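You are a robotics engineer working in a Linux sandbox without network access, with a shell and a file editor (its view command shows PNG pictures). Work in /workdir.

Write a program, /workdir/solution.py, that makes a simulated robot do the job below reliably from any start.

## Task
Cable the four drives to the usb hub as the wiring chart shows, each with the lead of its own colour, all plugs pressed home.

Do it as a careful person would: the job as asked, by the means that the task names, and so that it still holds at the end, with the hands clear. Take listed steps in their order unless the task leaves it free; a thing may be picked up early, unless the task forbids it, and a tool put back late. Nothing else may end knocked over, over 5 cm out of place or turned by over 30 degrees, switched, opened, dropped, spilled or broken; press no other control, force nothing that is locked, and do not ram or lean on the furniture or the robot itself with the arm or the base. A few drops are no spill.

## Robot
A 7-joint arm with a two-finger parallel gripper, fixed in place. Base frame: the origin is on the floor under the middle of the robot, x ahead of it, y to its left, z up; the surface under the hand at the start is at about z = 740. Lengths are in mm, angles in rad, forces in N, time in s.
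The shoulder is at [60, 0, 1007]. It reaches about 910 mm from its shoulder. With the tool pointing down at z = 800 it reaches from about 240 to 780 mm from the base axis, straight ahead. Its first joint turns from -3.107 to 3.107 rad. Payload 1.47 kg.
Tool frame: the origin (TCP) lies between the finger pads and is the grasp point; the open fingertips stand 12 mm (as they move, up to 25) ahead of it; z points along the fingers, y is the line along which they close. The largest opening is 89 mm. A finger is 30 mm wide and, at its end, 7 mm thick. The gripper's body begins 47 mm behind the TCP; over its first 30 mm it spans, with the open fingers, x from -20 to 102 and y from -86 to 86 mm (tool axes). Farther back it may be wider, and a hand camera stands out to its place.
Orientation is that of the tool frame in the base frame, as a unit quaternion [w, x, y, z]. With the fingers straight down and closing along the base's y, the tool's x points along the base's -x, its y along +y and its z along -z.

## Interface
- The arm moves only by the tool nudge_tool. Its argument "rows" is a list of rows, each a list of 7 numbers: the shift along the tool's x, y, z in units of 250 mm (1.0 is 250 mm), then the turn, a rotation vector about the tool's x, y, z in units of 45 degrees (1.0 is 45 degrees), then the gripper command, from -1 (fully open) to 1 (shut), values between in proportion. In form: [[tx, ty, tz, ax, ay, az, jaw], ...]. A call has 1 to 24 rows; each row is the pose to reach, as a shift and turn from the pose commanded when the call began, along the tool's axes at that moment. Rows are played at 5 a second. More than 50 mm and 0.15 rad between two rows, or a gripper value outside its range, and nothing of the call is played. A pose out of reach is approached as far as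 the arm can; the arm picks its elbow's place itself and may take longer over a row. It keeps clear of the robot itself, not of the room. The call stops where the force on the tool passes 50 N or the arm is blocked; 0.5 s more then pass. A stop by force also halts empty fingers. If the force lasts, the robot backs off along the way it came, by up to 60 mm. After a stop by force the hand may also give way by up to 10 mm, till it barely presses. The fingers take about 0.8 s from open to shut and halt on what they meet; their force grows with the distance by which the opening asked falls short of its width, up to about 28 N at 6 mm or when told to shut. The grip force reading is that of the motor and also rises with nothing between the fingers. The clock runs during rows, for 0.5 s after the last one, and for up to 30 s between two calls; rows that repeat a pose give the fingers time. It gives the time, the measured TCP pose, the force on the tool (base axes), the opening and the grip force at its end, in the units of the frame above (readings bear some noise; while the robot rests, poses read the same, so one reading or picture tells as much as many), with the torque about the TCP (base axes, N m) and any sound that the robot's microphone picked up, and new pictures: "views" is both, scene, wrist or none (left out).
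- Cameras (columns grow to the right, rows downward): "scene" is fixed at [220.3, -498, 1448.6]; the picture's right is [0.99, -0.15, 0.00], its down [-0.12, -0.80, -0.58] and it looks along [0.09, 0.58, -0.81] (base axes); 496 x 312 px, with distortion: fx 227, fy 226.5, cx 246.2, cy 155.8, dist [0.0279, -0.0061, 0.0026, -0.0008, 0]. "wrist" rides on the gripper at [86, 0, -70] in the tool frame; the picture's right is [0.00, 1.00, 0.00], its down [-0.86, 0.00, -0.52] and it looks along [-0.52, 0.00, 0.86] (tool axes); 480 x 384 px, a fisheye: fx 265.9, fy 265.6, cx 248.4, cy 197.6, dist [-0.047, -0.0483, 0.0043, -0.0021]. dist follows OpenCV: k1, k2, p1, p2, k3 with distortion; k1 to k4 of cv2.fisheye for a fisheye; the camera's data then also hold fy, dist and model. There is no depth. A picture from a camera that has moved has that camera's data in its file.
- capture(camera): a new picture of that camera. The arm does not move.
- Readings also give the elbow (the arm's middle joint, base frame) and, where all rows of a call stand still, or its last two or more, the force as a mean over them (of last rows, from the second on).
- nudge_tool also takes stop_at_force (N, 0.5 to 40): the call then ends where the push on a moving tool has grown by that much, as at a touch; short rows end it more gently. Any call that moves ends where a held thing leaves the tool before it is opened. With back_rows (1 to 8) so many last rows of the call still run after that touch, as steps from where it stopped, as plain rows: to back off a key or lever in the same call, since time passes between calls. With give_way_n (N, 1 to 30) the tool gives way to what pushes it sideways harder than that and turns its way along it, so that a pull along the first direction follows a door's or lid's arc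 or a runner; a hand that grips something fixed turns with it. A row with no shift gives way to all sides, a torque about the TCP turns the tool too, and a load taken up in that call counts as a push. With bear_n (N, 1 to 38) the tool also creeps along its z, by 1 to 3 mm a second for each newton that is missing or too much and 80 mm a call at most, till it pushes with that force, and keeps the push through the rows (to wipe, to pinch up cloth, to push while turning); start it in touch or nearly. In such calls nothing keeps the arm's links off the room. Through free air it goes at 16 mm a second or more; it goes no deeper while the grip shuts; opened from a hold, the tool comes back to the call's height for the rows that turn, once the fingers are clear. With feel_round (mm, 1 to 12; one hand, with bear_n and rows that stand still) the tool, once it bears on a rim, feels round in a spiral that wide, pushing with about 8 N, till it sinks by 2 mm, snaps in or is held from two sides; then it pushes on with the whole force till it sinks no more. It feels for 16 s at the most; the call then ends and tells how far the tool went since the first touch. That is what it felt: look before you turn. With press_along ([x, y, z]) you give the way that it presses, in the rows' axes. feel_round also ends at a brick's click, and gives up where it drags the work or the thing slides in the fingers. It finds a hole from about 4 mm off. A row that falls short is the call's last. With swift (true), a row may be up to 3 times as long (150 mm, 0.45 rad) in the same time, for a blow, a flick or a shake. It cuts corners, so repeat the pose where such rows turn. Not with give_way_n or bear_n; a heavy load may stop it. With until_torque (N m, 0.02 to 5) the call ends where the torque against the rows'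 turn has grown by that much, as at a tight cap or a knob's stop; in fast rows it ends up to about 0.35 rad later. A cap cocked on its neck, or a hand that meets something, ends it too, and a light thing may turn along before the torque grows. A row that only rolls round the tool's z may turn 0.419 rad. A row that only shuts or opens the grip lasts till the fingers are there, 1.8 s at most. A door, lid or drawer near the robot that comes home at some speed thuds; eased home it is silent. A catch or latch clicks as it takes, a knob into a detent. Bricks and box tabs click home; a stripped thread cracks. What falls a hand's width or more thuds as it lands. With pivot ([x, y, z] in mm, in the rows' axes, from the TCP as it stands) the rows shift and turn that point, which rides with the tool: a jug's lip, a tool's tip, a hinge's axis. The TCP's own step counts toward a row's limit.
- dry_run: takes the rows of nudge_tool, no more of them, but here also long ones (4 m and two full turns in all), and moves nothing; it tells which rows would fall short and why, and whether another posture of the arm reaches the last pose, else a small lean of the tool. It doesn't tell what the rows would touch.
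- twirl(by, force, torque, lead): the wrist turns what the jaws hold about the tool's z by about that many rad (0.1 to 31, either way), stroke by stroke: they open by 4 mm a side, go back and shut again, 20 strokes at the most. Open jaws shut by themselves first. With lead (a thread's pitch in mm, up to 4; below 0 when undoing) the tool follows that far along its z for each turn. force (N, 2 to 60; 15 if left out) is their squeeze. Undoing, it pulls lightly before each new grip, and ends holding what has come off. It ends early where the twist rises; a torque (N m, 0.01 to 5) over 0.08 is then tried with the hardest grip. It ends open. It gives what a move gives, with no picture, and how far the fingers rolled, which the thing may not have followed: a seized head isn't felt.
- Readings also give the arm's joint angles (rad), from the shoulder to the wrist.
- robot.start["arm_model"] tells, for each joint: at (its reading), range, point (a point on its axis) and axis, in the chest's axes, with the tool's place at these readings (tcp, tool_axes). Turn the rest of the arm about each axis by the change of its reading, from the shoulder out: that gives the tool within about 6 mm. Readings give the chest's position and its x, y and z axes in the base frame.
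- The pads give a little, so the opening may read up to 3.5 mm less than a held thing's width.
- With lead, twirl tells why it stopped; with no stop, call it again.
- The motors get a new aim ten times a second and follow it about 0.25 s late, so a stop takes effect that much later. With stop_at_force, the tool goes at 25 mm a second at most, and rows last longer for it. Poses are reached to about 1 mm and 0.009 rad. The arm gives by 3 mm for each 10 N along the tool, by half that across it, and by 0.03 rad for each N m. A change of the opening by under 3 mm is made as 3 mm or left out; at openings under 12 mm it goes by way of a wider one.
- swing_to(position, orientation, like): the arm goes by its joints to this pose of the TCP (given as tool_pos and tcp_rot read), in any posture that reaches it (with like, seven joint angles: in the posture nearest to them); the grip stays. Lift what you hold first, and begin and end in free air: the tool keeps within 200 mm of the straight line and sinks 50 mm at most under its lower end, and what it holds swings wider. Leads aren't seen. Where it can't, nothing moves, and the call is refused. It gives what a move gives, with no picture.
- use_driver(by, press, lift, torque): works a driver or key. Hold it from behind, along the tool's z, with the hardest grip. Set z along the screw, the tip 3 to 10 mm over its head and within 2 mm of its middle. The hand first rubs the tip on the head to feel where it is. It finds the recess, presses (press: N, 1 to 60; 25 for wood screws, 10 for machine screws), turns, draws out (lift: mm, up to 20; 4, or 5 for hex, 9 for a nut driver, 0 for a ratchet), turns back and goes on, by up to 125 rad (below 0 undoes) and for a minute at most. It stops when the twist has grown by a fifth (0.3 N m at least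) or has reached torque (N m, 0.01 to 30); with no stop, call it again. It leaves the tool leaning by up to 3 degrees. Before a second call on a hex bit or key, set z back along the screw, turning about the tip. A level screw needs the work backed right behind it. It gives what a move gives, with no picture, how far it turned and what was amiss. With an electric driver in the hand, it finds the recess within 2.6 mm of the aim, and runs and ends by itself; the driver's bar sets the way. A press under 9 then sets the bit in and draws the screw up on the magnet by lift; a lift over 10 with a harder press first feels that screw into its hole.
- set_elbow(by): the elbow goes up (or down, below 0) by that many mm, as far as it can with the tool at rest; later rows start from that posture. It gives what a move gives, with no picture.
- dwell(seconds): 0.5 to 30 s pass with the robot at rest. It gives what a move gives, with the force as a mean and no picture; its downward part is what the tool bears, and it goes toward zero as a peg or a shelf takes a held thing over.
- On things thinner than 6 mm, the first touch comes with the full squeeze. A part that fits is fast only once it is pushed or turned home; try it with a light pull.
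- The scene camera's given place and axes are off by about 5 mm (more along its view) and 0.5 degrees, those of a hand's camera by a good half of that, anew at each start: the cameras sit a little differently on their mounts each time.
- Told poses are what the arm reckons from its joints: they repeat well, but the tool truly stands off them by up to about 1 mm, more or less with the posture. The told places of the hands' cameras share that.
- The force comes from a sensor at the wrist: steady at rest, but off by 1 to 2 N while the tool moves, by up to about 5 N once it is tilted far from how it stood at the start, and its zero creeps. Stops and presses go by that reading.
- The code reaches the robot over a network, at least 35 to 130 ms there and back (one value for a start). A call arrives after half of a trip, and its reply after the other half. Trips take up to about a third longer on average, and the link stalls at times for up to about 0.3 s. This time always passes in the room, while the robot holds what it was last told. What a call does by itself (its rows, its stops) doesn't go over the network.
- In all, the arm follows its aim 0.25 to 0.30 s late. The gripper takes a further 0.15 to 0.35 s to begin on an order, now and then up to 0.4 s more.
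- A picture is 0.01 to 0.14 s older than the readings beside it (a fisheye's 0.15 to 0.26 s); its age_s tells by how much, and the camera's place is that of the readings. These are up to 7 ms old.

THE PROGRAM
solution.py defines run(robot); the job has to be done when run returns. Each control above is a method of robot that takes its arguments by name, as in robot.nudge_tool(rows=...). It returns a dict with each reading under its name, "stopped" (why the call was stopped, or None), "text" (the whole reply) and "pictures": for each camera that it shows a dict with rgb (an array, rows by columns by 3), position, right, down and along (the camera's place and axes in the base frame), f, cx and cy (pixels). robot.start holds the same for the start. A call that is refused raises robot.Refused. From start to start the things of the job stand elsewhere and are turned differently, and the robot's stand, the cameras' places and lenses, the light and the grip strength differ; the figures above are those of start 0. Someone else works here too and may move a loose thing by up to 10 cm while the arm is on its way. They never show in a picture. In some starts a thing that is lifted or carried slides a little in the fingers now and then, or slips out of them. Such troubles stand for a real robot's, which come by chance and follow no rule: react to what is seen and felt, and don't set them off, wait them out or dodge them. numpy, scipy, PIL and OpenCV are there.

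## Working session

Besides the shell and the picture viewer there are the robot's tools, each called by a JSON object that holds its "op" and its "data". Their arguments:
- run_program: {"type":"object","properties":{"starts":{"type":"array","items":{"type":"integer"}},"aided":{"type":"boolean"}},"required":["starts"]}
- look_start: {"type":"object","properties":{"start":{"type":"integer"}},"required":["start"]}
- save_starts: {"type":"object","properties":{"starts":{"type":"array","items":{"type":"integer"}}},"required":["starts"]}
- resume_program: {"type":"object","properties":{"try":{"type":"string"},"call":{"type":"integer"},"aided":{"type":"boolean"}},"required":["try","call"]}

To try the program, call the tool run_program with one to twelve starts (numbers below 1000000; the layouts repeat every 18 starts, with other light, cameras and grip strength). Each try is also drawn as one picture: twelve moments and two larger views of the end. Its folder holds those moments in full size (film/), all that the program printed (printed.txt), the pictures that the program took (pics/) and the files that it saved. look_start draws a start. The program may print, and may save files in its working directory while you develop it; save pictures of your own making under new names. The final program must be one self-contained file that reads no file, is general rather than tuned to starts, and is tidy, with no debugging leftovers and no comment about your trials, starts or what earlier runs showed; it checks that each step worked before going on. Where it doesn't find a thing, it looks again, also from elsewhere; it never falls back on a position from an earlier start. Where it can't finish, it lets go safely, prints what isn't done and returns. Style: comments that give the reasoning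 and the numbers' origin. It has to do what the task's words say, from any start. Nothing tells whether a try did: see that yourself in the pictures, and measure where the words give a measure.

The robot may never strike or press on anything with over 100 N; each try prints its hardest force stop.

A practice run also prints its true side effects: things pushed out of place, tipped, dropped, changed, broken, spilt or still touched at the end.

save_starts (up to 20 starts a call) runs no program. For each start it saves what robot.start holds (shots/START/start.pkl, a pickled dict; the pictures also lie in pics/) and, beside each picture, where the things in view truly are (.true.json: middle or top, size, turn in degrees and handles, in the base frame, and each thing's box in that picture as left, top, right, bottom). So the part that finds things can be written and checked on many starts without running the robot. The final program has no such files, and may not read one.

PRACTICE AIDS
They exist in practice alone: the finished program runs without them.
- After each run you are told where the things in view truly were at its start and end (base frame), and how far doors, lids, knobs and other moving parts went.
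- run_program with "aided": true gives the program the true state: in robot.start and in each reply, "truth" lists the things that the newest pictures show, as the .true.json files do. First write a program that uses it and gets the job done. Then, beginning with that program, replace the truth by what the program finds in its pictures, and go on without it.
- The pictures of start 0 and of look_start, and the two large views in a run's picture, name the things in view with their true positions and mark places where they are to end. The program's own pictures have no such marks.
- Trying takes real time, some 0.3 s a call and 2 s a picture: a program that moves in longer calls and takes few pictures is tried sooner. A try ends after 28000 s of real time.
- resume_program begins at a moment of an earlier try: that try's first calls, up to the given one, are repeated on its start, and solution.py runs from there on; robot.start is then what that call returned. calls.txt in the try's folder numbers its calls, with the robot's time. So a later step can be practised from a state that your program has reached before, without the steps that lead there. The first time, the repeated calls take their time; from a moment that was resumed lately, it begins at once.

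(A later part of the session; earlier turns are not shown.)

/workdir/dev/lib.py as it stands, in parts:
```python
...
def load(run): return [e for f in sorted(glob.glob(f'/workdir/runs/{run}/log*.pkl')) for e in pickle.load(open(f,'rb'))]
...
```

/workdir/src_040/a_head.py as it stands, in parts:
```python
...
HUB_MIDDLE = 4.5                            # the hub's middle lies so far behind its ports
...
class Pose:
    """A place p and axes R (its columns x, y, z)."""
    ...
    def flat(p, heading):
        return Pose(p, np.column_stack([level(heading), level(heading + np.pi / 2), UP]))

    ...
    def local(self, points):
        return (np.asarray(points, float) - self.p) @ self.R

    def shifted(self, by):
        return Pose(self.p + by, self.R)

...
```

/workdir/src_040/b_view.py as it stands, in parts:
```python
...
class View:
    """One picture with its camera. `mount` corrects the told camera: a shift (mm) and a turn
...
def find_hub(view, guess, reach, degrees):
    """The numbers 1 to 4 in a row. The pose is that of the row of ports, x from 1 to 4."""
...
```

{"op": "run_program", "data": {"starts": [400,401,402,403,404,405,406,407,408,409,410,411]}}

```text
start 400: the program ran to its end; ended at 1382 s after 783 calls; force stops 0; side effects: none; picture: runs/049_start400/film.png
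truly, at the start (base frame, mm): red usb lead middle [438.0, -68.0, 743.0]; red usb plug middle [284.0, -46.0, 744.0], turned -94.0 degrees; red usb plug middle [594.0, -66.0, 744.0], turned -94.0 degrees; yellow usb lead middle [452.0, 276.0, 743.0]; yellow usb plug middle [302.0, 235.0, 744.0], turned -79.0 degrees; yellow usb plug middle [607.0, 292.0, 744.0], turned -79.0 degrees; green usb lead middle [430.0, 204.0, 743.0]; green usb plug middle [275.0, 198.0, 744.0], turned -92.0 degrees; green usb plug middle [585.0, 185.0, 744.0], turned -92.0 degrees; blue usb lead middle [510.0, -156.0, 743.0]; blue usb plug middle [357.0, -129.0, 744.0], turned -95.0 degrees; blue usb plug middle [665.0, -157.0, 744.0], turned -95.0 degrees; usb hub middle [375.0, 60.0, 764.0], turned -94.0 degrees; drive bank middle [510.0, 65.0, 785.0], turned -88.0 degrees
truly, at the end (base frame, mm): red usb lead middle [423.0, 66.0, 845.0]; red usb plug middle [476.0, 127.0, 843.0], turned -177.0 degrees; red usb plug middle [369.0, 39.0, 801.0], turned -3.0 degrees; yellow usb lead middle [451.0, 144.0, 862.0]; yellow usb plug middle [376.0, 123.0, 801.0], turned 178.0 degrees; yellow usb plug middle [477.0, 86.0, 843.0], turned -178.0 degrees; green usb lead middle [420.0, -12.0, 892.0]; green usb plug middle [479.0, 43.0, 843.0], turned -177.0 degrees; green usb plug middle [367.0, -3.0, 801.0], turned -4.0 degrees; blue usb lead middle [439.0, 29.0, 855.0]; blue usb plug middle [480.0, 1.0, 843.0], turned 2.0 degrees; blue usb plug middle [372.0, 81.0, 801.0], turned -4.0 degrees; usb hub middle [375.0, 60.0, 764.0], turned -94.0 degrees; drive bank middle [510.0, 65.0, 785.0], turned -88.0 degrees
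truly, parts that move: brown card box left side turns from 90 (shut) to 0 (open) degrees: 0 at the start, 0 to 0 on the way, 0 at the end; brown card box left front ear turns from 90 (shut) to 0 (open) degrees: -0 at the start, -0 to -0 on the way, -0 at the end; brown card box left back ear turns from 90 (shut) to 0 (open) degrees: 0 at the start, 0 to 0 on the way, 0 at the end; brown card box left lid wing turns from 90 (shut) to 0 (open) degrees: 0 at the start, 0 to 0 on the way, 0 at the end; brown card box wall top turns from 90 (shut) to 0 (open) degrees: -0 at the start, -0 to -0 on the way, -0 at the end; brown card box inner wall turns from 90 (shut) to 0 (open) degrees: 0 at the start, 0 to 0 on the way, 0 at the end; brown card box front wall turns from 90 (shut) to 0 (open) degrees: -0 at the start, -0 to -0 on the way, -0 at the end
Trying again: the fingers are 4 mm apart, not 6 mm as on a plug.
All eight plugs are home.

start 401: the program ran to its end; ended at 2015 s after 1145 calls; force stops 0; side effects: none; picture: runs/049_start401/film.png
truly, at the start (base frame, mm): red usb lead middle [400.0, 281.0, 743.0]; red usb plug middle [279.0, 182.0, 744.0], turned -46.0 degrees; red usb plug middle [503.0, 397.0, 744.0], turned -46.0 degrees; yellow usb lead middle [158.0, 519.0, 743.0]; yellow usb plug middle [61.0, 397.0, 744.0], turned -43.0 degrees; yellow usb plug middle [272.0, 624.0, 744.0], turned -43.0 degrees; green usb lead middle [217.0, 469.0, 743.0]; green usb plug middle [123.0, 345.0, 744.0], turned -42.0 degrees; green usb plug middle [329.0, 577.0, 744.0], turned -42.0 degrees; blue usb lead middle [491.0, 257.0, 743.0]; blue usb plug middle [352.0, 186.0, 744.0], turned -58.0 degrees; blue usb plug middle [616.0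, 349.0, 744.0], turned -58.0 degrees; drive bank middle [369.0, 439.0, 785.0], turned -44.0 degrees; usb hub middle [265.0, 341.0, 764.0], turned -49.0 degrees; wiring chart middle [572.0, 599.0, 873.0], turned -45.0 degrees
truly, at the end (base frame, mm): red usb lead middle [308.0, 378.0, 847.0]; red usb plug middle [302.0, 460.0, 843.0], turned -132.0 degrees; red usb plug middle [275.0, 322.0, 801.0], turned 42.0 degrees; yellow usb lead middle [239.0, 415.0, 871.0]; yellow usb plug middle [221.0, 386.0, 801.0], turned 41.0 degrees; yellow usb plug middle [331.0, 430.0, 844.0], turned -134.0 degrees; green usb lead middle [337.0, 362.0, 857.0]; green usb plug middle [303.0, 291.0, 801.0], turned -137.0 degrees; green usb plug middle [362.0, 402.0, 843.0], turned 46.0 degrees; blue usb lead middle [329.0, 386.0, 828.0]; blue usb plug middle [393.0, 373.0, 843.0], turned 45.0 degrees; blue usb plug middle [247.0, 354.0, 801.0], turned 41.0 degrees; drive bank middle [369.0, 439.0, 785.0], turned -44.0 degrees; usb hub middle [265.0, 341.0, 764.0], turned -49.0 degrees; wiring chart middle [572.0, 599.0, 873.0], turned -45.0 degrees; power pack middle [580.0, 226.0, 753.0], turned 49.0 degrees
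truly, parts that move: brown card box left front ear turns from 90 (shut) to 0 (open) degrees: -0 at the start, -0 to -0 on the way, -0 at the end; brown card box left side turns from 90 (shut) to 0 (open) degrees: 0 at the start, 0 to 0 on the way, 0 at the end; brown card box left back ear turns from 90 (shut) to 0 (open) degrees: 0 at the start, 0 to 0 on the way, 0 at the end; brown card box left lid wing turns from 90 (shut) to 0 (open) degrees: 0 at the start, 0 to 0 on the way, 0 at the end; brown card box wall top turns from 90 (shut) to 0 (open) degrees: -0 at the start, -0 to -0 on the way, -0 at the end; door lever turns from 0 (shut) to 40 (open) degrees: -0 at the start, -0 to -0 on the way, -0 at the end; brown card box inner wall turns from 90 (shut) to 0 (open) degrees: 0 at the start, 0 to 0 on the way, 0 at the end
Trying again: the plug has tipped over in the fingers.
A view was left out: a pose is out of reach.
A view was left out: a pose is out of reach.
A view was left out: a pose is out of reach.
All eight plugs are home.

start 402: the program ran to its end; ended at 1345 s after 798 calls; force stops 0; side effects: none; picture: runs/049_start402/film.png
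truly, at the start (base frame, mm): red usb lead middle [393.0, 371.0, 743.0]; red usb plug middle [266.0, 281.0, 744.0], turned -50.0 degrees; red usb plug middle [504.0, 480.0, 744.0], turned -50.0 degrees; yellow usb lead middle [167.0, 633.0, 743.0]; yellow usb plug middle [55.0, 525.0, 744.0], turned -51.0 degrees; yellow usb plug middle [294.0, 722.0, 744.0], turned -50.0 degrees; green usb lead middle [222.0, 533.0, 743.0]; green usb plug middle [137.0, 403.0, 744.0], turned -38.0 degrees; green usb plug middle [326.0, 648.0, 744.0], turned -38.0 degrees; blue usb lead middle [499.0, 338.0, 743.0]; blue usb plug middle [404.0, 216.0, 744.0], turned -33.0 degrees; blue usb plug middle [574.0, 475.0, 744.0], turned -33.0 degrees; brown card box left front ear middle [514.0, 122.0, 741.0], turned to -0.0 degrees (shut 90.0, open 0.0); brown card box left side middle [583.0, 191.0, 741.0], turned to 0.0 degrees (shut 90.0, open 0.0); power pack middle [580.0, 297.0, 753.0], turned 49.0 degrees; brown card box wall top middle [581.0, 22.0, 741.0], turned to -0.0 degrees (shut 90.0, open 0.0)
truly, at the end (base frame, mm): red usb lead middle [324.0, 439.0, 877.0]; red usb plug middle [282.0, 394.0, 801.0], turned -133.0 degrees; red usb plug middle [299.0, 525.0, 844.0], turned 45.0 degrees; yellow usb lead middle [266.0, 513.0, 871.0]; yellow usb plug middle [222.0, 453.0, 801.0], turned -133.0 degrees; yellow usb plug middle [329.0, 497.0, 843.0], turned -134.0 degrees; green usb lead middle [344.0, 388.0, 866.0]; green usb plug middle [312.0, 364.0, 801.0], turned 47.0 degrees; green usb plug middle [360.0, 468.0, 843.0], turned 48.0 degrees; blue usb lead middle [337.0, 433.0, 849.0]; blue usb plug middle [390.0, 439.0, 843.0], turned 48.0 degrees; blue usb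 plug middle [252.0, 423.0, 801.0], turned 47.0 degrees; drive bank middle [366.0, 505.0, 785.0], turned -43.0 degrees; usb hub middle [270.0, 411.0, 764.0], turned -45.0 degrees; wiring chart middle [559.0, 734.0, 873.0], turned -46.0 degrees; power pack middle [580.0, 297.0, 753.0], turned 49.0 degrees
truly, parts that move: brown card box left front ear turns from 90 (shut) to 0 (open) degrees: -0 at the start, -0 to -0 on the way, -0 at the end; brown card box left side turns from 90 (shut) to 0 (open) degrees: 0 at the start, 0 to 0 on the way, 0 at the end; brown card box wall top turns from 90 (shut) to 0 (open) degrees: -0 at the start, -0 to -0 on the way, -0 at the end; door lever turns from 0 (shut) to 40 (open) degrees: -0 at the start, -0 to -0 on the way, -0 at the end; brown card box left back ear turns from 90 (shut) to 0 (open) degrees: 0 at the start, 0 to 0 on the way, 0 at the end; brown card box left lid wing turns from 90 (shut) to 0 (open) degrees: 0 at the start, 0 to 0 on the way, 0 at the end; brown card box inner wall turns from 90 (shut) to 0 (open) degrees: 0 at the start, 0 to 0 on the way, 0 at the end; brown card box front wall turns from 90 (shut) to 0 (open) degrees: -0 at the start, -0 to -0 on the way, -0 at the end
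Trying again: the yellow plug was not where it had been seen.
All eight plugs are home.

start 403: the program ran to its end; ended at 2237 s after 1270 calls; force stops 1, the hardest at 50 N; side effects: none; picture: runs/049_start403/film.png
truly, at the start (base frame, mm): red usb lead middle [447.0, -150.0, 743.0]; red usb plug middle [311.0, -82.0, 744.0], turned -108.0 degrees; red usb plug middle [596.0, -174.0, 744.0], turned -95.0 degrees; yellow usb lead middle [436.0, 247.0, 743.0]; yellow usb plug middle [280.0, 242.0, 744.0], turned -93.0 degrees; yellow usb plug middle [590.0, 228.0, 744.0], turned -93.0 degrees; green usb lead middle [419.0, 150.0, 744.0]; green usb plug middle [277.0, 108.0, 744.0], turned -69.0 degrees; green usb plug middle [576.0, 153.0, 744.0], turned -83.0 degrees; blue usb lead middle [450.0, -138.0, 744.0]; blue usb plug middle [295.0, -131.0, 744.0], turned -88.0 degrees; blue usb plug middle [605.0, -121.0, 744.0], turned -89.0 degrees; usb hub middle [379.0, 47.0, 764.0], turned -93.0 degrees; door lever middle [89.0, 572.0, 1021.0], turned to -0.0 degrees (shut 0.0, open 40.0); drive bank middle [511.0, 36.0, 785.0], turned -92.0 degrees
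truly, at the end (base frame, mm): red usb lead middle [435.0, 34.0, 850.0]; red usb plug middle [482.0, 100.0, 843.0], turned 180.0 degrees; red usb plug middle [373.0, 27.0, 802.0], turned -4.0 degrees; yellow usb lead middle [432.0, 115.0, 849.0]; yellow usb plug middle [480.0, 59.0, 843.0], turned -4.0 degrees; yellow usb plug middle [378.0, 111.0, 801.0], turned 176.0 degrees; green usb lead middle [438.0, -12.0, 852.0]; green usb plug middle [372.0, -15.0, 802.0], turned 177.0 degrees; green usb plug middle [478.0, 17.0, 843.0], turned -2.0 degrees; blue usb lead middle [445.0, 48.0, 879.0]; blue usb plug middle [477.0, -25.0, 843.0], turned -2.0 degrees; blue usb plug middle [375.0, 69.0, 801.0], turned 177.0 degrees; drive bank middle [511.0, 36.0, 785.0], turned -92.0 degrees; usb hub middle [379.0, 47.0, 764.0], turned -93.0 degrees; wiring chart middle [758.0, 84.0, 873.0], turned -92.0 degrees; power pack middle [520.0, -250.0, 753.0], turned 4.0 degrees
truly, parts that move: door lever turns from 0 (shut) to 40 (open) degrees: -0 at the start, -0 to -0 on the way, -0 at the end; brown card box left back ear turns from 90 (shut) to 0 (open) degrees: 0 at the start, 0 to 0 on the way, 0 at the end; brown card box left side turns from 90 (shut) to 0 (open) degrees: 0 at the start, 0 to 0 on the way, 0 at the end; brown card box left front ear turns from 90 (shut) to 0 (open) degrees: -0 at the start, -0 to -0 on the way, -0 at the end; brown card box left lid wing turns from 90 (shut) to 0 (open) degrees: 0 at the start, 0 to 0 on the way, 0 at the end; brown card box front wall turns from 90 (shut) to 0 (open) degrees: -0 at the start, -0 to -0 on the way, -0 at the end; brown card box inner wall turns from 90 (shut) to 0 (open) degrees: 0 at the start, 0 to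 0 on the way, 0 at the end; brown card box wall top turns from 90 (shut) to 0 (open) degrees: -0 at the start, -0 to -0 on the way, -0 at the end
Trying again: the yellow lead was not lifted (stopped in row 8: the held thing left the tool; the commanded pose is now the measured one).
Trying again: the fingers are 3 mm apart, not 6 mm as on a plug.
Trying again: the plug has tipped over in the fingers.
All eight plugs are home.

start 404: the program ran to its end; ended at 1289 s after 729 calls; force stops 0; side effects: none; picture: runs/049_start404/film.png
truly, at the start (base frame, mm): red usb lead middle [444.0, 393.0, 743.0]; red usb plug middle [320.0, 299.0, 744.0], turned -48.0 degrees; red usb plug middle [551.0, 505.0, 744.0], turned -48.0 degrees; yellow usb lead middle [191.0, 653.0, 743.0]; yellow usb plug middle [68.0, 557.0, 744.0], turned -57.0 degrees; yellow usb plug middle [327.0, 728.0, 744.0], turned -57.0 degrees; green usb lead middle [252.0, 609.0, 743.0]; green usb plug middle [152.0, 489.0, 744.0], turned -45.0 degrees; green usb plug middle [369.0, 710.0, 744.0], turned -45.0 degrees; blue usb lead middle [511.0, 331.0, 743.0]; blue usb plug middle [374.0, 257.0, 744.0], turned -57.0 degrees; blue usb plug middle [634.0, 426.0, 744.0], turned -57.0 degrees; usb hub middle [299.0, 441.0, 764.0], turned -45.0 degrees; drive bank middle [405.0, 544.0, 785.0], turned -45.0 degrees; power pack middle [615.0, 332.0, 753.0], turned 49.0 degrees; brown card box left front ear middle [549.0, 157.0, 741.0], turned to -0.0 degrees (shut 90.0, open 0.0)
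truly, at the end (base frame, mm): red usb lead middle [332.0, 489.0, 893.0]; red usb plug middle [337.0, 566.0, 843.0], turned -136.0 degrees; red usb plug middle [311.0, 423.0, 801.0], turned 45.0 degrees; yellow usb lead middle [301.0, 550.0, 858.0]; yellow usb plug middle [252.0, 483.0, 801.0], turned -133.0 degrees; yellow usb plug middle [367.0, 537.0, 843.0], turned -135.0 degrees; green usb lead middle [347.0, 470.0, 865.0]; green usb plug middle [397.0, 507.0, 843.0], turned 43.0 degrees; green usb plug middle [341.0, 393.0, 801.0], turned -134.0 degrees; blue usb lead middle [376.0, 478.0, 858.0]; blue usb plug middle [427.0, 477.0, 843.0], turned 44.0 degrees; blue usb plug middle [281.0, 452.0, 801.0], turned 46.0 degrees; usb hub middle [299.0, 440.0, 764.0], turned -45.0 degrees; door lever middle [-271.0, 609.0, 1021.0], turned to -0.0 degrees (shut 0.0, open 40.0); drive bank middle [405.0, 544.0, 785.0], turned -45.0 degrees
truly, parts that move: brown card box left front ear turns from 90 (shut) to 0 (open) degrees: -0 at the start, -0 to -0 on the way, -0 at the end; door lever turns from 0 (shut) to 40 (open) degrees: -0 at the start, -0 to -0 on the way, -0 at the end; brown card box left back ear turns from 90 (shut) to 0 (open) degrees: 0 at the start, 0 to 0 on the way, 0 at the end; brown card box left side turns from 90 (shut) to 0 (open) degrees: 0 at the start, 0 to 0 on the way, 0 at the end; brown card box left lid wing turns from 90 (shut) to 0 (open) degrees: 0 at the start, 0 to 0 on the way, 0 at the end; brown card box inner wall turns from 90 (shut) to 0 (open) degrees: 0 at the start, 0 to 0 on the way, 0 at the end; brown card box wall top turns from 90 (shut) to 0 (open) degrees: -0 at the start, -0 to -0 on the way, -0 at the end
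All eight plugs are home.

start 405: the program ran to its end; ended at 1302 s after 714 calls; force stops 0; side effects: none; picture: runs/049_start405/film.png
truly, at the start (base frame, mm): red usb lead middle [379.0, 324.0, 743.0]; red usb plug middle [258.0, 226.0, 744.0], turned -46.0 degrees; red usb plug middle [482.0, 440.0, 744.0], turned -46.0 degrees; yellow usb lead middle [141.0, 593.0, 743.0]; yellow usb plug middle [63.0, 458.0, 744.0], turned -35.0 degrees; yellow usb plug middle [240.0, 713.0, 744.0], turned -35.0 degrees; green usb lead middle [194.0, 535.0, 743.0]; green usb plug middle [94.0, 416.0, 744.0], turned -45.0 degrees; green usb plug middle [312.0, 636.0, 744.0], turned -45.0 degrees; blue usb lead middle [424.0, 294.0, 743.0]; blue usb plug middle [295.0, 208.0, 744.0], turned -52.0 degrees; blue usb plug middle [538.0, 401.0, 744.0], turned -52.0 degrees; brown card box left front ear middle [478.0, 87.0, 741.0], turned to -0.0 degrees (shut 90.0, open 0.0); brown card box left side middle [547.0, 156.0, 741.0], turned to 0.0 degrees (shut 90.0, open 0.0); power pack middle [544.0, 262.0, 753.0], turned 49.0 degrees; usb hub middle [215.0, 372.0, 764.0], turned -46.0 degrees
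truly, at the end (base frame, mm): red usb lead middle [264.0, 402.0, 867.0]; red usb plug middle [247.0, 487.0, 843.0], turned -133.0 degrees; red usb plug middle [226.0, 354.0, 801.0], turned 44.0 degrees; yellow usb lead middle [213.0, 480.0, 870.0]; yellow usb plug middle [168.0, 415.0, 801.0], turned -135.0 degrees; yellow usb plug middle [278.0, 458.0, 843.0], turned -133.0 degrees; green usb lead middle [252.0, 390.0, 877.0]; green usb plug middle [308.0, 429.0, 843.0], turned 47.0 degrees; green usb plug middle [255.0, 324.0, 801.0], turned -136.0 degrees; blue usb lead middle [272.0, 403.0, 844.0]; blue usb plug middle [339.0, 400.0, 843.0], turned 47.0 degrees; blue usb plug middle [197.0, 384.0, 801.0], turned 44.0 degrees; drive bank middle [315.0, 467.0, 785.0], turned -43.0 degrees; usb hub middle [215.0, 372.0, 764.0], turned -46.0 degrees; wiring chart middle [480.0, 711.0, 873.0], turned -52.0 degrees; power pack middle [544.0, 262.0, 753.0], turned 49.0 degrees
truly, parts that move: brown card box left front ear turns from 90 (shut) to 0 (open) degrees: -0 at the start, -0 to -0 on the way, -0 at the end; brown card box left side turns from 90 (shut) to 0 (open) degrees: 0 at the start, 0 to 0 on the way, 0 at the end; brown card box left back ear turns from 90 (shut) to 0 (open) degrees: 0 at the start, 0 to 0 on the way, 0 at the end; brown card box left lid wing turns from 90 (shut) to 0 (open) degrees: 0 at the start, 0 to 0 on the way, 0 at the end; brown card box wall top turns from 90 (shut) to 0 (open) degrees: -0 at the start, -0 to -0 on the way, -0 at the end; brown card box inner wall turns from 90 (shut) to 0 (open) degrees: 0 at the start, 0 to 0 on the way, 0 at the end
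All eight plugs are home.

start 406: the program ran to its end; ended at 3628 s after 2231 calls; force stops 1, the hardest at 50 N; side effects: none; picture: runs/049_start406/film.png
truly, at the start (base frame, mm): red usb lead middle [355.0, 356.0, 743.0]; red usb plug middle [238.0, 253.0, 744.0], turned -44.0 degrees; red usb plug middle [452.0, 477.0, 744.0], turned -44.0 degrees; yellow usb lead middle [118.0, 633.0, 743.0]; yellow usb plug middle [34.0, 502.0, 744.0], turned -37.0 degrees; yellow usb plug middle [222.0, 749.0, 744.0], turned -37.0 degrees; green usb lead middle [196.0, 565.0, 743.0]; green usb plug middle [75.0, 467.0, 744.0], turned -56.0 degrees; green usb plug middle [331.0, 643.0, 744.0], turned -56.0 degrees; blue usb lead middle [422.0, 311.0, 743.0]; blue usb plug middle [321.0, 194.0, 744.0], turned -36.0 degrees; blue usb plug middle [504.0, 443.0, 744.0], turned -36.0 degrees; usb hub middle [186.0, 393.0, 764.0], turned -55.0 degrees; brown card box left front ear middle [443.0, 122.0, 741.0], turned to -0.0 degrees (shut 90.0, open 0.0); drive bank middle [298.0, 479.0, 785.0], turned -47.0 degrees; power pack middle [509.0, 297.0, 753.0], turned 49.0 degrees
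truly, at the end (base frame, mm): red usb lead middle [182.0, 462.0, 862.0]; red usb plug middle [196.0, 374.0, 801.0], turned -147.0 degrees; red usb plug middle [231.0, 504.0, 843.0], turned -137.0 degrees; yellow usb lead middle [195.0, 434.0, 840.0]; yellow usb plug middle [148.0, 443.0, 801.0], turned 36.0 degrees; yellow usb plug middle [261.0, 473.0, 843.0], turned -136.0 degrees; green usb lead middle [268.0, 376.0, 888.0]; green usb plug middle [289.0, 442.0, 843.0], turned -138.0 degrees; green usb plug middle [219.0, 338.0, 802.0], turned -145.0 degrees; blue usb lead middle [255.0, 434.0, 858.0]; blue usb plug middle [318.0, 412.0, 843.0], turned 45.0 degrees; blue usb plug middle [172.0, 408.0, 801.0], turned 36.0 degrees; drive bank middle [298.0, 479.0, 785.0], turned -47.0 degrees; usb hub middle [187.0, 393.0, 764.0], turned -55.0 degrees; wiring chart middle [434.0, 738.0, 873.0], turned -45.0 degrees
truly, parts that move: brown card box left front ear turns from 90 (shut) to 0 (open) degrees: -0 at the start, -0 to -0 on the way, -0 at the end; brown card box left side turns from 90 (shut) to 0 (open) degrees: 0 at the start, 0 to 0 on the way, 0 at the end; brown card box left back ear turns from 90 (shut) to 0 (open) degrees: 0 at the start, 0 to 0 on the way, 0 at the end; brown card box left lid wing turns from 90 (shut) to 0 (open) degrees: 0 at the start, 0 to 0 on the way, 0 at the end; brown card box inner wall turns from 90 (shut) to 0 (open) degrees: 0 at the start, 0 to 0 on the way, 0 at the end; brown card box wall top turns from 90 (shut) to 0 (open) degrees: -0 at the start, -0 to -0 on the way, -0 at the end; brown card box front wall turns from 90 (shut) to 0 (open) degrees: -0 at the start, -0 to -0 on the way, -0 at the end; door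 lever turns from 0 (shut) to 40 (open) degrees: -0 at the start, -0 to -0 on the way, -0 at the end
Trying again: the fingers are 3 mm apart, not 6 mm as on a plug.
Trying again: the fingers are 0 mm apart, not 6 mm as on a plug.
Trying again: the plug has tipped over in the fingers.
A view was left out: a pose is out of reach.
A view was left out: a pose is out of reach.
A view was left out: a pose is out of reach.
A view was left out: a pose is out of reach.
Trying again: the plug has tipped over in the fingers.
Trying again: the plug has tipped over in the fingers.
Trying again: the fingers are 9 mm apart, not 6 mm as on a plug.
Trying again: the red lead was not lifted (stopped in row 8: the held thing left the tool; the commanded pose is now the measured one).
Trying again: the red plug did not go in.
All eight plugs are home.

start 407: the program ran to its end; ended at 1339 s after 748 calls; force stops 0; side effects: none; picture: runs/049_start407/film.png
truly, at the start (base frame, mm): red usb lead middle [497.0, 42.0, 743.0]; red usb plug middle [341.0, 25.0, 744.0], turned -78.0 degrees; red usb plug middle [644.0, 89.0, 744.0], turned -78.0 degrees; yellow usb lead middle [484.0, 290.0, 744.0]; yellow usb plug middle [339.0, 348.0, 744.0], turned -115.0 degrees; yellow usb plug middle [619.0, 215.0, 744.0], turned -110.0 degrees; green usb lead middle [480.0, 302.0, 743.0]; green usb plug middle [327.0, 286.0, 744.0], turned -97.0 degrees; green usb plug middle [634.0, 294.0, 744.0], turned -91.0 degrees; blue usb lead middle [483.0, -44.0, 743.0]; blue usb plug middle [330.0, -22.0, 744.0], turned -93.0 degrees; blue usb plug middle [639.0, -40.0, 744.0], turned -93.0 degrees; power pack middle [520.0, -150.0, 753.0], turned 4.0 degrees; brown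 card box left side middle [447.0, -227.0, 741.0], turned to 0.0 degrees (shut 90.0, open 0.0); brown card box left back ear middle [542.0, -227.0, 741.0], turned to 0.0 degrees (shut 90.0, open 0.0); brown card box left front ear middle [349.0, -227.0, 741.0], turned to -0.0 degrees (shut 90.0, open 0.0)
truly, at the end (base frame, mm): red usb lead middle [394.0, 190.0, 887.0]; red usb plug middle [469.0, 204.0, 843.0], turned -180.0 degrees; red usb plug middle [368.0, 138.0, 801.0], turned 179.0 degrees; yellow usb lead middle [391.0, 173.0, 852.0]; yellow usb plug middle [470.0, 162.0, 843.0], turned 3.0 degrees; yellow usb plug middle [370.0, 222.0, 801.0], turned 178.0 degrees; green usb lead middle [393.0, 118.0, 846.0]; green usb plug middle [470.0, 120.0, 843.0], turned 2.0 degrees; green usb plug middle [367.0, 96.0, 802.0], turned 178.0 degrees; blue usb lead middle [444.0, 131.0, 850.0]; blue usb plug middle [472.0, 77.0, 843.0], turned 0.0 degrees; blue usb plug middle [369.0, 180.0, 801.0], turned 0.0 degrees; usb hub middle [372.0, 159.0, 764.0], turned -92.0 degrees; drive bank middle [502.0, 141.0, 785.0], turned -89.0 degrees
truly, parts that move: brown card box left side turns from 90 (shut) to 0 (open) degrees: 0 at the start, 0 to 0 on the way, 0 at the end; brown card box left back ear turns from 90 (shut) to 0 (open) degrees: 0 at the start, 0 to 0 on the way, 0 at the end; brown card box left front ear turns from 90 (shut) to 0 (open) degrees: -0 at the start, -0 to -0 on the way, -0 at the end; brown card box left lid wing turns from 90 (shut) to 0 (open) degrees: 0 at the start, 0 to 0 on the way, 0 at the end; brown card box wall top turns from 90 (shut) to 0 (open) degrees: -0 at the start, -0 to -0 on the way, -0 at the end
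A view was left out: a pose is out of reach.
All eight plugs are home.

start 408: the program ran to its end; ended at 1243 s after 708 calls; force stops 0; side effects: none; picture: runs/049_start408/film.png
truly, at the start (base frame, mm): red usb lead middle [451.0, 347.0, 743.0]; red usb plug middle [335.0, 244.0, 744.0], turned -44.0 degrees; red usb plug middle [549.0, 468.0, 744.0], turned -44.0 degrees; yellow usb lead middle [228.0, 570.0, 743.0]; yellow usb plug middle [133.0, 447.0, 744.0], turned -42.0 degrees; yellow usb plug middle [341.0, 676.0, 744.0], turned -42.0 degrees; green usb lead middle [255.0, 535.0, 743.0]; green usb plug middle [157.0, 414.0, 744.0], turned -44.0 degrees; green usb plug middle [371.0, 638.0, 744.0], turned -44.0 degrees; blue usb lead middle [520.0, 322.0, 743.0]; blue usb plug middle [417.0, 207.0, 744.0], turned -37.0 degrees; blue usb plug middle [604.0, 454.0, 744.0], turned -37.0 degrees; usb hub middle [291.0, 365.0, 764.0], turned -43.0 degrees; brown card box left front ear middle [549.0, 87.0, 741.0], turned to -0.0 degrees (shut 90.0, open 0.0); power pack middle [615.0, 262.0, 753.0], turned 49.0 degrees; brown card box left side middle [618.0, 156.0, 741.0], turned to 0.0 degrees (shut 90.0, open 0.0)
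truly, at the end (base frame, mm): red usb lead middle [327.0, 407.0, 841.0]; red usb plug middle [325.0, 488.0, 843.0], turned -134.0 degrees; red usb plug middle [303.0, 347.0, 801.0], turned 47.0 degrees; yellow usb lead middle [295.0, 478.0, 867.0]; yellow usb plug middle [243.0, 406.0, 802.0], turned -133.0 degrees; yellow usb plug middle [355.0, 459.0, 843.0], turned -135.0 degrees; green usb lead middle [383.0, 348.0, 889.0]; green usb plug middle [385.0, 429.0, 843.0], turned -134.0 degrees; green usb plug middle [334.0, 319.0, 801.0], turned 46.0 degrees; blue usb lead middle [357.0, 397.0, 848.0]; blue usb plug middle [415.0, 400.0, 843.0], turned 46.0 degrees; blue usb plug middle [272.0, 376.0, 801.0], turned 46.0 degrees; usb hub middle [291.0, 365.0, 764.0], turned -43.0 degrees; drive bank middle [392.0, 467.0, 785.0], turned -45.0 degrees
truly, parts that move: brown card box left front ear turns from 90 (shut) to 0 (open) degrees: -0 at the start, -0 to -0 on the way, -0 at the end; brown card box left side turns from 90 (shut) to 0 (open) degrees: 0 at the start, 0 to 0 on the way, 0 at the end; brown card box left back ear turns from 90 (shut) to 0 (open) degrees: 0 at the start, 0 to 0 on the way, 0 at the end; brown card box left lid wing turns from 90 (shut) to 0 (open) degrees: 0 at the start, 0 to 0 on the way, 0 at the end; brown card box inner wall turns from 90 (shut) to 0 (open) degrees: 0 at the start, 0 to 0 on the way, 0 at the end; brown card box wall top turns from 90 (shut) to 0 (open) degrees: -0 at the start, -0 to -0 on the way, -0 at the end; brown card box front wall turns from 90 (shut) to 0 (open) degrees: -0 at the start, -0 to -0 on the way, -0 at the end
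All eight plugs are home.

start 409: the program ran to its end; ended at 1241 s after 669 calls; force stops 0; side effects: none; picture: runs/049_start409/film.png
truly, at the start (base frame, mm): red usb lead middle [433.0, -103.0, 743.0]; red usb plug middle [278.0, -90.0, 744.0], turned -90.0 degrees; red usb plug middle [588.0, -91.0, 744.0], turned -90.0 degrees; yellow usb lead middle [456.0, 275.0, 743.0]; yellow usb plug middle [303.0, 302.0, 744.0], turned -105.0 degrees; yellow usb plug middle [602.0, 223.0, 744.0], turned -105.0 degrees; green usb lead middle [469.0, 218.0, 743.0]; green usb plug middle [315.0, 242.0, 744.0], turned -103.0 degrees; green usb plug middle [617.0, 170.0, 744.0], turned -103.0 degrees; blue usb lead middle [440.0, -166.0, 743.0]; blue usb plug middle [286.0, -149.0, 744.0], turned -92.0 degrees; blue usb plug middle [596.0, -158.0, 744.0], turned -92.0 degrees; drive bank middle [515.0, 41.0, 785.0], turned -99.0 degrees; power pack middle [520.0, -250.0, 753.0], turned 4.0 degrees; usb hub middle [376.0, 55.0, 764.0], turned -93.0 degrees; wiring chart middle [775.0, 76.0, 873.0], turned -91.0 degrees
truly, at the end (base frame, mm): red usb lead middle [450.0, 52.0, 884.0]; red usb plug middle [370.0, 34.0, 801.0], turned -4.0 degrees; red usb plug middle [494.0, 109.0, 843.0], turned -7.0 degrees; yellow usb lead middle [448.0, 130.0, 847.0]; yellow usb plug middle [375.0, 118.0, 801.0], turned 179.0 degrees; yellow usb plug middle [487.0, 67.0, 843.0], turned 172.0 degrees; green usb lead middle [425.0, -9.0, 889.0]; green usb plug middle [368.0, -9.0, 801.0], turned 177.0 degrees; green usb plug middle [481.0, 26.0, 843.0], turned 170.0 degrees; blue usb lead middle [433.0, 65.0, 883.0]; blue usb plug middle [474.0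, -16.0, 843.0], turned -11.0 degrees; blue usb plug middle [373.0, 76.0, 801.0], turned 175.0 degrees; usb hub middle [376.0, 55.0, 764.0], turned -93.0 degrees; drive bank middle [515.0, 41.0, 785.0], turned -99.0 degrees
truly, parts that move: brown card box left side turns from 90 (shut) to 0 (open) degrees: 0 at the start, 0 to 0 on the way, 0 at the end; brown card box left front ear turns from 90 (shut) to 0 (open) degrees: -0 at the start, -0 to -0 on the way, -0 at the end; brown card box left back ear turns from 90 (shut) to 0 (open) degrees: 0 at the start, 0 to 0 on the way, 0 at the end; brown card box left lid wing turns from 90 (shut) to 0 (open) degrees: 0 at the start, 0 to 0 on the way, 0 at the end
All eight plugs are home.

start 410: the program ran to its end; ended at 1266 s after 737 calls; force stops 0; side effects: none; picture: runs/049_start410/film.png
truly, at the start (base frame, mm): red usb lead middle [481.0, -131.0, 743.0]; red usb plug middle [326.0, -119.0, 744.0], turned -90.0 degrees; red usb plug middle [636.0, -118.0, 744.0], turned -90.0 degrees; yellow usb lead middle [489.0, 184.0, 743.0]; yellow usb plug middle [334.0, 178.0, 744.0], turned -92.0 degrees; yellow usb plug middle [643.0, 165.0, 744.0], turned -92.0 degrees; green usb lead middle [467.0, 121.0, 743.0]; green usb plug middle [311.0, 113.0, 744.0], turned -92.0 degrees; green usb plug middle [621.0, 103.0, 744.0], turned -92.0 degrees; blue usb lead middle [458.0, -213.0, 743.0]; blue usb plug middle [303.0, -226.0, 744.0], turned -81.0 degrees; blue usb plug middle [609.0, -176.0, 744.0], turned -81.0 degrees; usb hub middle [358.0, -5.0, 764.0], turned -91.0 degrees; drive bank middle [505.0, -1.0, 785.0], turned -85.0 degrees
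truly, at the end (base frame, mm): red usb lead middle [409.0, 2.0, 892.0]; red usb plug middle [468.0, 59.0, 843.0], turned -175.0 degrees; red usb plug middle [353.0, -26.0, 801.0], turned 1.0 degrees; yellow usb lead middle [434.0, 76.0, 867.0]; yellow usb plug middle [355.0, 59.0, 801.0], turned -179.0 degrees; yellow usb plug middle [472.0, 18.0, 843.0], turned -175.0 degrees; green usb lead middle [407.0, -28.0, 896.0]; green usb plug middle [476.0, -25.0, 843.0], turned 4.0 degrees; green usb plug middle [353.0, -68.0, 801.0], turned 179.0 degrees; blue usb lead middle [421.0, 6.0, 851.0]; blue usb plug middle [478.0, -68.0, 844.0], turned 5.0 degrees; blue usb plug middle [354.0, 17.0, 801.0], turned -2.0 degrees; drive bank middle [505.0, -1.0, 785.0], turned -85.0 degrees; usb hub middle [358.0, -5.0, 764.0], turned -91.0 degrees; wiring chart middle [795.0, 58.0, 873.0], turned -85.0 degrees; power pack middle [520.0, -300.0, 753.0], turned 4.0 degrees
truly, parts that move: brown card box left side turns from 90 (shut) to 0 (open) degrees: 0 at the start, 0 to 0 on the way, 0 at the end; brown card box left front ear turns from 90 (shut) to 0 (open) degrees: -0 at the start, -0 to -0 on the way, -0 at the end; brown card box left back ear turns from 90 (shut) to 0 (open) degrees: 0 at the start, 0 to 0 on the way, 0 at the end; brown card box left lid wing turns from 90 (shut) to 0 (open) degrees: 0 at the start, 0 to 0 on the way, 0 at the end; brown card box wall top turns from 90 (shut) to 0 (open) degrees: -0 at the start, -0 to -0 on the way, -0 at the end; brown card box inner wall turns from 90 (shut) to 0 (open) degrees: 0 at the start, 0 to 0 on the way, 0 at the end
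A view was left out: a pose is out of reach.
All eight plugs are home.

start 411: the program ran to its end; ended at 1850 s after 1106 calls; force stops 0; side effects: none; picture: runs/049_start411/film.png
truly, at the start (base frame, mm): red usb lead middle [361.0, 362.0, 743.0]; red usb plug middle [242.0, 262.0, 744.0], turned -45.0 degrees; red usb plug middle [462.0, 480.0, 744.0], turned -45.0 degrees; yellow usb lead middle [97.0, 610.0, 743.0]; yellow usb plug middle [17.0, 476.0, 744.0], turned -35.0 degrees; yellow usb plug middle [196.0, 729.0, 744.0], turned -35.0 degrees; green usb lead middle [152.0, 565.0, 743.0]; green usb plug middle [51.0, 446.0, 744.0], turned -45.0 degrees; green usb plug middle [270.0, 666.0, 744.0], turned -45.0 degrees; blue usb lead middle [386.0, 332.0, 743.0]; blue usb plug middle [270.0, 229.0, 744.0], turned -44.0 degrees; blue usb plug middle [484.0, 453.0, 744.0], turned -44.0 degrees; usb hub middle [197.0, 396.0, 764.0], turned -41.0 degrees; drive bank middle [292.0, 490.0, 785.0], turned -47.0 degrees; brown card box left front ear middle [443.0, 122.0, 741.0], turned to -0.0 degrees (shut 90.0, open 0.0); power pack middle [509.0, 297.0, 753.0], turned 49.0 degrees
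truly, at the end (base frame, mm): red usb lead middle [228.0, 433.0, 874.0]; red usb plug middle [226.0, 515.0, 843.0], turned -137.0 degrees; red usb plug middle [189.0, 395.0, 801.0], turned 47.0 degrees; yellow usb lead middle [160.0, 499.0, 867.0]; yellow usb plug middle [128.0, 452.0, 801.0], turned 47.0 degrees; yellow usb plug middle [254.0, 484.0, 843.0], turned -136.0 degrees; green usb lead middle [284.0, 403.0, 871.0]; green usb plug middle [283.0, 453.0, 843.0], turned -137.0 degrees; green usb plug middle [220.0, 367.0, 801.0], turned -134.0 degrees; blue usb lead middle [233.0, 454.0, 857.0]; blue usb plug middle [311.0, 423.0, 843.0], turned 44.0 degrees; blue usb plug middle [158.0, 424.0, 801.0], turned 46.0 degrees; usb hub middle [177.0, 412.0, 764.0], turned -43.0 degrees; drive bank middle [292.0, 490.0, 785.0], turned -47.0 degrees
truly, parts that move: brown card box left front ear turns from 90 (shut) to 0 (open) degrees: -0 at the start, -0 to -0 on the way, -0 at the end; brown card box left side turns from 90 (shut) to 0 (open) degrees: 0 at the start, 0 to 0 on the way, 0 at the end; brown card box left back ear turns from 90 (shut) to 0 (open) degrees: 0 at the start, 0 to 0 on the way, 0 at the end; brown card box left lid wing turns from 90 (shut) to 0 (open) degrees: 0 at the start, 0 to 0 on the way, 0 at the end; brown card box wall top turns from 90 (shut) to 0 (open) degrees: -0 at the start, -0 to -0 on the way, -0 at the end; door lever turns from 0 (shut) to 40 (open) degrees: -0 at the start, -0 to -0 on the way, -0 at the end
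Trying again: the plug has tipped over in the fingers.
A view was left out: a pose is out of reach.
Trying again: the fingers are 3 mm apart, not 6 mm as on a plug.
A view was left out: a pose is out of reach.
All eight plugs are home.
```

View /workdir/runs/049_start411/film.png

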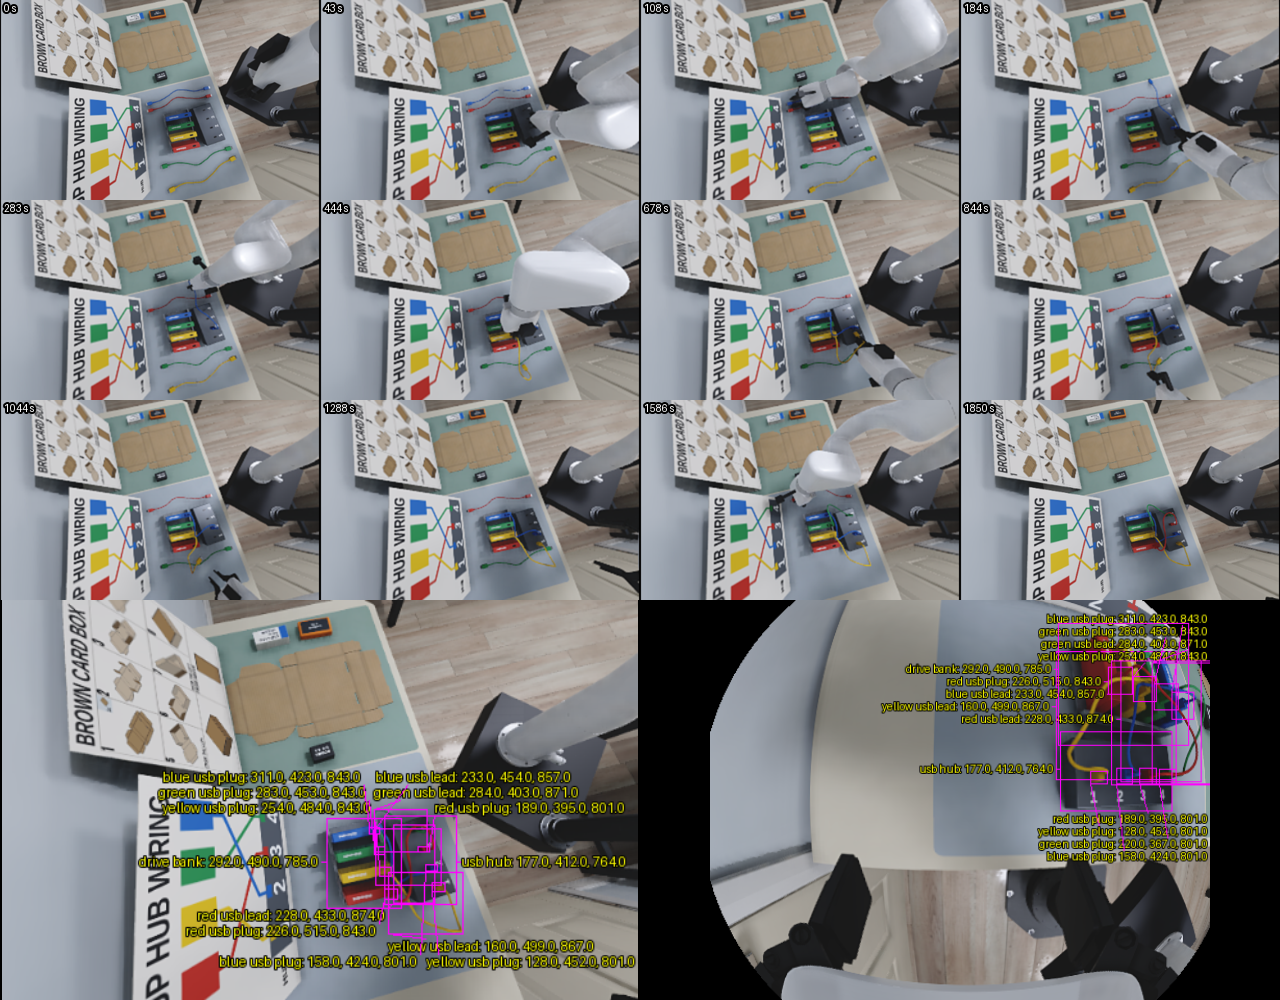

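```bash
cd /workdir; ls runs/049_start411 runs/049_start411/film; ls runs/049_start411/pics | wc -l; ls runs/049_start411/pics | tail -4; head -5 runs/049_start411/calls.txt | cut -c1-200
```

```text
runs/049_start411:
calls.txt
film
film.png
pics
printed.txt
solution.py

runs/049_start411/film:
00_0s.png
01_43s.png
02_108s.png
03_184s.png
04_283s.png
05_444s.png
06_678s.png
07_844s.png
08_1044s.png
09_1288s.png
10_1586s.png
11_1850s.png
352
992_wrist.json
992_wrist.png
994_wrist.json
994_wrist.png
1 0.1 s capture
2 3.0 s swing_to
3 5.3 s swing_to
4 5.4 s capture
5 7.0 s swing_to
```

```bash
cd /workdir; export OMP_NUM_THREADS=1; cat runs/049_start411/pics/992_wrist.json; echo; grep -n "def find_marks" -A22 src/b_view.py; grep -n "def find_hub" -A16 src/b_view.py; grep -n "class View" -A22 src/b_view.py; grep -n "    def update" -A50 src/c_bench.py
```

```text
{"position": [497.8, 515.0, 887.1], "right": [0.7043, -0.7099, -0.0038], "down": [-0.6812, -0.6773, 0.2782], "along": [-0.2001, -0.1933, -0.9605], "f": 265.9, "cx": 248.4, "cy": 197.6, "fy": 265.6, "dist": [-0.047, -0.0483, 0.0043, -0.0021], "model": "fisheye", "age_s": 0.204}
206:def find_marks(view, guess, marks, reach, degrees):
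207-    """The pose of a row from its marks."""
208-    return best_turn(guess, degrees, lambda plane: np.mean(
209-        [mark.score_map(view, Pose(plane.at(mark.place), plane.R), reach) for mark in marks], axis=0), FINE)
210-
211-
212-def sight_marks(view, row, marks, reach):
213-    """(place in the row, place seen) for those marks that the view shows clearly within `reach`."""
214-    _, row = find_marks(view, row, marks, reach, [0])
215-    seen = []
216-    for mark in marks:
217-        score, off = peak(mark.score_map(view, Pose(row.at(mark.place), row.R), 2.5), FINE)
218-        if score > 0.55 and np.abs(off).max() < 2.3:        # other things score under 0.4
219-            seen.append((mark.place, row.at(mark.place + off)))
220-    return seen
221-
222-
154:def find_hub(view, guess, reach, degrees):
155-    """The numbers 1 to 4 in a row. The pose is that of the row of ports, x from 1 to 4."""
156-    digits = [digit_picture(d, DIGIT_HEIGHT, 1.0, 12, 11) for d in (1, 2, 3, 4)]
157-
158-    def score_map(plane):
159-        flat = cv2.GaussianBlur(view.flatten(view.white, plane, reach + PORT_X[-1] + 12, reach + 11, 1.0), (0, 0), 0.7)
160-        parts = [flat[:, first:first + 2 * reach + 25] for first in (PORT_X - PORT_X[0]).astype(int)]
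161-        return np.mean([cv2.matchTemplate(part, digit, cv2.TM_CCOEFF_NORMED) for part, digit in zip(parts, digits)], axis=0)
162-
163-    score, middle = best_turn(guess.shifted(guess.y * DIGIT_Y), degrees, score_map, 1.0)
164-    return score, middle.shifted(-middle.y * DIGIT_Y)
165-
166-
167-def port_map(view, plane, reach):
168-    """How well a port explains the picture round each place within `reach` (0 to 1). A port is a
169-    13 x 5.5 mm slot in a thin rim; either may glint or be dark, so both brightnesses are free."""
170-    half_x, half_y = 6.0, 10.0
3:class View:
4-    """One picture with its camera. `mount` corrects the told camera: a shift (mm) and a turn
5-    (mrad) in its own axes."""
6-
7-    def __init__(self, picture, mount=np.zeros(6)):
8-        self.rgb = np.asarray(picture["rgb"])
9-        self.told = Pose(picture["position"], np.column_stack([picture[k] for k in ("right", "down", "along")]))
10-        self.focal = np.array([picture["f"], picture.get("fy", picture["f"])])
11-        self.centre = np.array([picture["cx"], picture["cy"]])
12-        self.dist = np.array(picture.get("dist", np.zeros(5)), float)
13-        self.fisheye = picture.get("model") == "fisheye"
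14-        self.grey = self.rgb.astype(np.float32) @ np.float32([0.30, 0.59, 0.11])
15-        self.white = self.rgb.min(axis=2).astype(np.float32)
16-        self.paint, self.cable = colour_maps(self.rgb)
17-        self.depth = self.alike = None              # see Bench.shade
18-        self.remount(mount)
19-
20-    def remount(self, mount):
21-        self.pose = self.told @ Pose(mount[:3], turn(mount[3:] / 1000))
22-
23-    def _radius(self, angle):
24-        return angle * np.polyval([*self.dist[3::-1], 1.0], angle * angle)
25-
277:    def update(self, views, pops):
278-        """Note where everything is now. `pops` plugs have been heard to leave a port since the last time."""
279-        for name in self.rows:
280-            self.follow_row(views, name)
281-        self.strays += pops
282-        for count, seat in sorted(((self.shown_empty(views, *seat), seat) for seat in self.seated), reverse=True):
283-            if count >= (2 if self.strays else 5):  # a cable across a plug can look like a mouth
284-                self.seated.remove(seat)
285-                self.strays = max(self.strays - 1, 0)
286-        self.cables = [self.trace_cable(views, colour) for colour in range(4)]
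287-        self.plugs = [self.find_plugs(views, colour) for colour in range(4)]
288-
289-    def shown_empty(self, views, colour, name):
290-        """How many of the views show that no plug is in a port: on the hub there is no paint where it
291-        would stand; on a drive, which has the same paint, the bare mouth is seen."""
292-        def paint(view, pose):
293-            return view.flatten(view.paint, pose, 1, 2, 1.0).max(axis=2)
294-
295-        port = self.port(colour, name)
296-        if name == "hub":
297-            body = port.shifted(UP * 0.75 * BODY)
298-            return sum(view.lookup(body.p)[2] and paint(view, body).max() < 0.3 for view in views)
299-        return sum(port_map(view, port, 2).max() > 0.55 and paint(view, port).min() < 0.6 for view in views)
300-
301-    def follow_row(self, views, name):
302-        """Find a row again by its marks, searching widely if it has been moved."""
303-        marks = self.prints[name] + [PORTS[i] for c, i in enumerate(self.port_of[name]) if (c, name) not in self.seated]
304-
305-        def fitted(row):
306-            """The count of sightings that agree, and the pose that they agree on."""
307-            def moved(x):
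308-                return Pose.flat(row.p + [x[0], x[1], 0], heading_of(row.x) + x[2] / 100)
309-
310-            def misses(x):
311-                return np.r_[np.ravel(moved(x).at(seen[:, 0]) - seen[:, 1]), 0.1 * x]
312-
313-            seen = np.reshape([entry for view in views for entry in sight_marks(view, row, marks, 10)], (-1, 2, 3))
314-            best = moved(least_squares(misses, np.zeros(3), loss="soft_l1", f_scale=0.5).x)
315-            return np.sum(np.linalg.norm(best.at(seen[:, 0]) - seen[:, 1], axis=1) < 1.5), best
316-
317-        count, row = fitted(self.rows[name])
318-        if count < 2 * len(views):
319-            finder = find_hub if name == "hub" else find_bank
320-            for view in views:
321-                _, found = finder(view, self.rows[name], 130, range(-30, 31, 3))
322-                count, row = max((count, row), fitted(find_marks(view, found, marks, 15, range(-6, 7))[1]), key=lambda f: f[0])
323-            DBG('  searched', name, self.rows[name].local(row.p), count)
324-        DBG2('  row', name, count)
325-        if count >= 4:
326-            self.rows[name] = row
327-
```

```bash
cd /workdir; export OMP_NUM_THREADS=1; cat > dev/t51.py <<'EOF'
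exec(open('/workdir/dev/lib.py').read())
import json
d='runs/049_start411/pics/'
ns=sorted(int(f.split('/')[-1].split('_')[0]) for f in glob.glob(d+'*wrist.json'))
hub=Pose.flat([197,396,788.5],np.radians(-41)); hub=hub.shifted(-hub.y*HUB_MIDDLE); last=-99
for n in ns:
    j=json.load(open(f'{d}{n:03d}_wrist.json'))
    l=hub.local(np.array(j['position']))
    if abs(l[0])>80 or l[2]<250 or n-last<10: continue
    j['rgb']=cv2.imread(f'{d}{n:03d}_wrist.png')[:,:,::-1].copy()
    s,h=find_hub(View(j),hub,60,range(-6,7,2))
    if s>0.45: print(n,hub.local(h.p)[:2].round(),end='; '); last=n
EOF
python3 dev/t51.py
```

```text
0 [ 4. -1.]; 51 [-4. -0.]; 62 [-5.  2.]; 195 [-3. -0.]; 265 [-5.  3.]; 338 [-5.  1.]; 517 [-5. -1.]; 559 [-5.  1.]; 615 [-5.  3.]; 661 [-4.  0.]; 707 [-3. -0.]; 800 [-31.  -1.]; 833 [-31.   2.]; 904 [-30.   2.]; 973 [-31.  -1.]; 1023 [-31.   1.]; 1090 [-31.   1.]; 1165 [-31.   1.]; 
```

```bash
cd /workdir; ls runs/049_start411/pics | grep png | sed 's/_.*//' | awk '$1+0>=700 && $1+0<=802' | sort -n | tr '\n' ' '; echo; wc -l runs/049_start411/calls.txt; awk '$1>=660 && $1<=770 {printf "%s:%s:%s ",$1,$2,substr($4,1,1)}' runs/049_start411/calls.txt
```

```text
704 707 709 711 714 717 724 730 735 737 739 745 795 797 800 802 
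1103 runs/049_start411/calls.txt
660:1089.9:c 661:1098.2:s 662:1099.6:s 663:1103.4:n 664:1107.2:n 665:1109.6:n 666:1109.6:c 667:1112.0:n 668:1113.6:n 669:1117.9:n 670:1119.1:s 671:1126.0:n 672:1126.1:c 673:1129.8:n 674:1131.7:s 675:1133.0:s 676:1134.5:n 677:1134.6:c 678:1136.5:n 679:1136.5:c 680:1138.1:n 681:1138.1:c 682:1139.3:n 683:1140.8:n 684:1141.7:n 685:1142.5:n 686:1143.3:n 687:1143.4:c 688:1144.4:n 689:1145.2:n 690:1146.0:n 691:1147.6:n 692:1150.1:n 693:1155.9:n 694:1161.7:n 695:1167.2:n 696:1169.3:n 697:1171.4:n 698:1173.1:n 699:1174.5:n 700:1175.4:n 701:1176.2:n 702:1177.0:n 703:1178.2:n 704:1179.4:n 705:1180.6:n 706:1181.4:n 707:1182.4:n 708:1183.6:n 709:1184.6:n 710:1185.8:n 711:1187.0:n 712:1187.8:n 713:1188.9:n 714:1190.3:n 715:1193.9:n 716:1194.7:n 717:1195.6:n 718:1196.4:n 719:1197.2:n 720:1198.1:n 721:1198.9:n 722:1201.9:n 723:1207.1:n 724:1211.8:n 725:1214.3:n 726:1216.4:n 727:1217.9:n 728:1220.3:n 729:1223.2:n 730:1225.4:n 731:1229.0:n 732:1230.2:s 733:1231.4:s 734:1233.4:n 735:1233.5:c 736:1235.4:s 737:1235.5:c 738:1236.9:s 739:1238.7:s 740:1238.8:c 741:1240.2:s 742:1240.3:c 743:1242.4:s 744:1242.5:c 745:1244.4:s 746:1246.2:s 747:1246.2:c 748:1253.7:n 749:1255.1:s 750:1256.5:s 751:1257.5:n 752:1260.3:n 753:1261.1:n 754:1261.9:n 755:1262.7:n 756:1264.2:n 757:1265.3:n 758:1266.6:n 759:1267.8:n 760:1269.0:n 761:1270.2:n 762:1271.4:n 763:1272.4:n 764:1273.8:n 765:1275.2:n 766:1278.6:n 767:1279.4:n 768:1283.1:n 769:1284.5:s 770:1285.8:s 
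```

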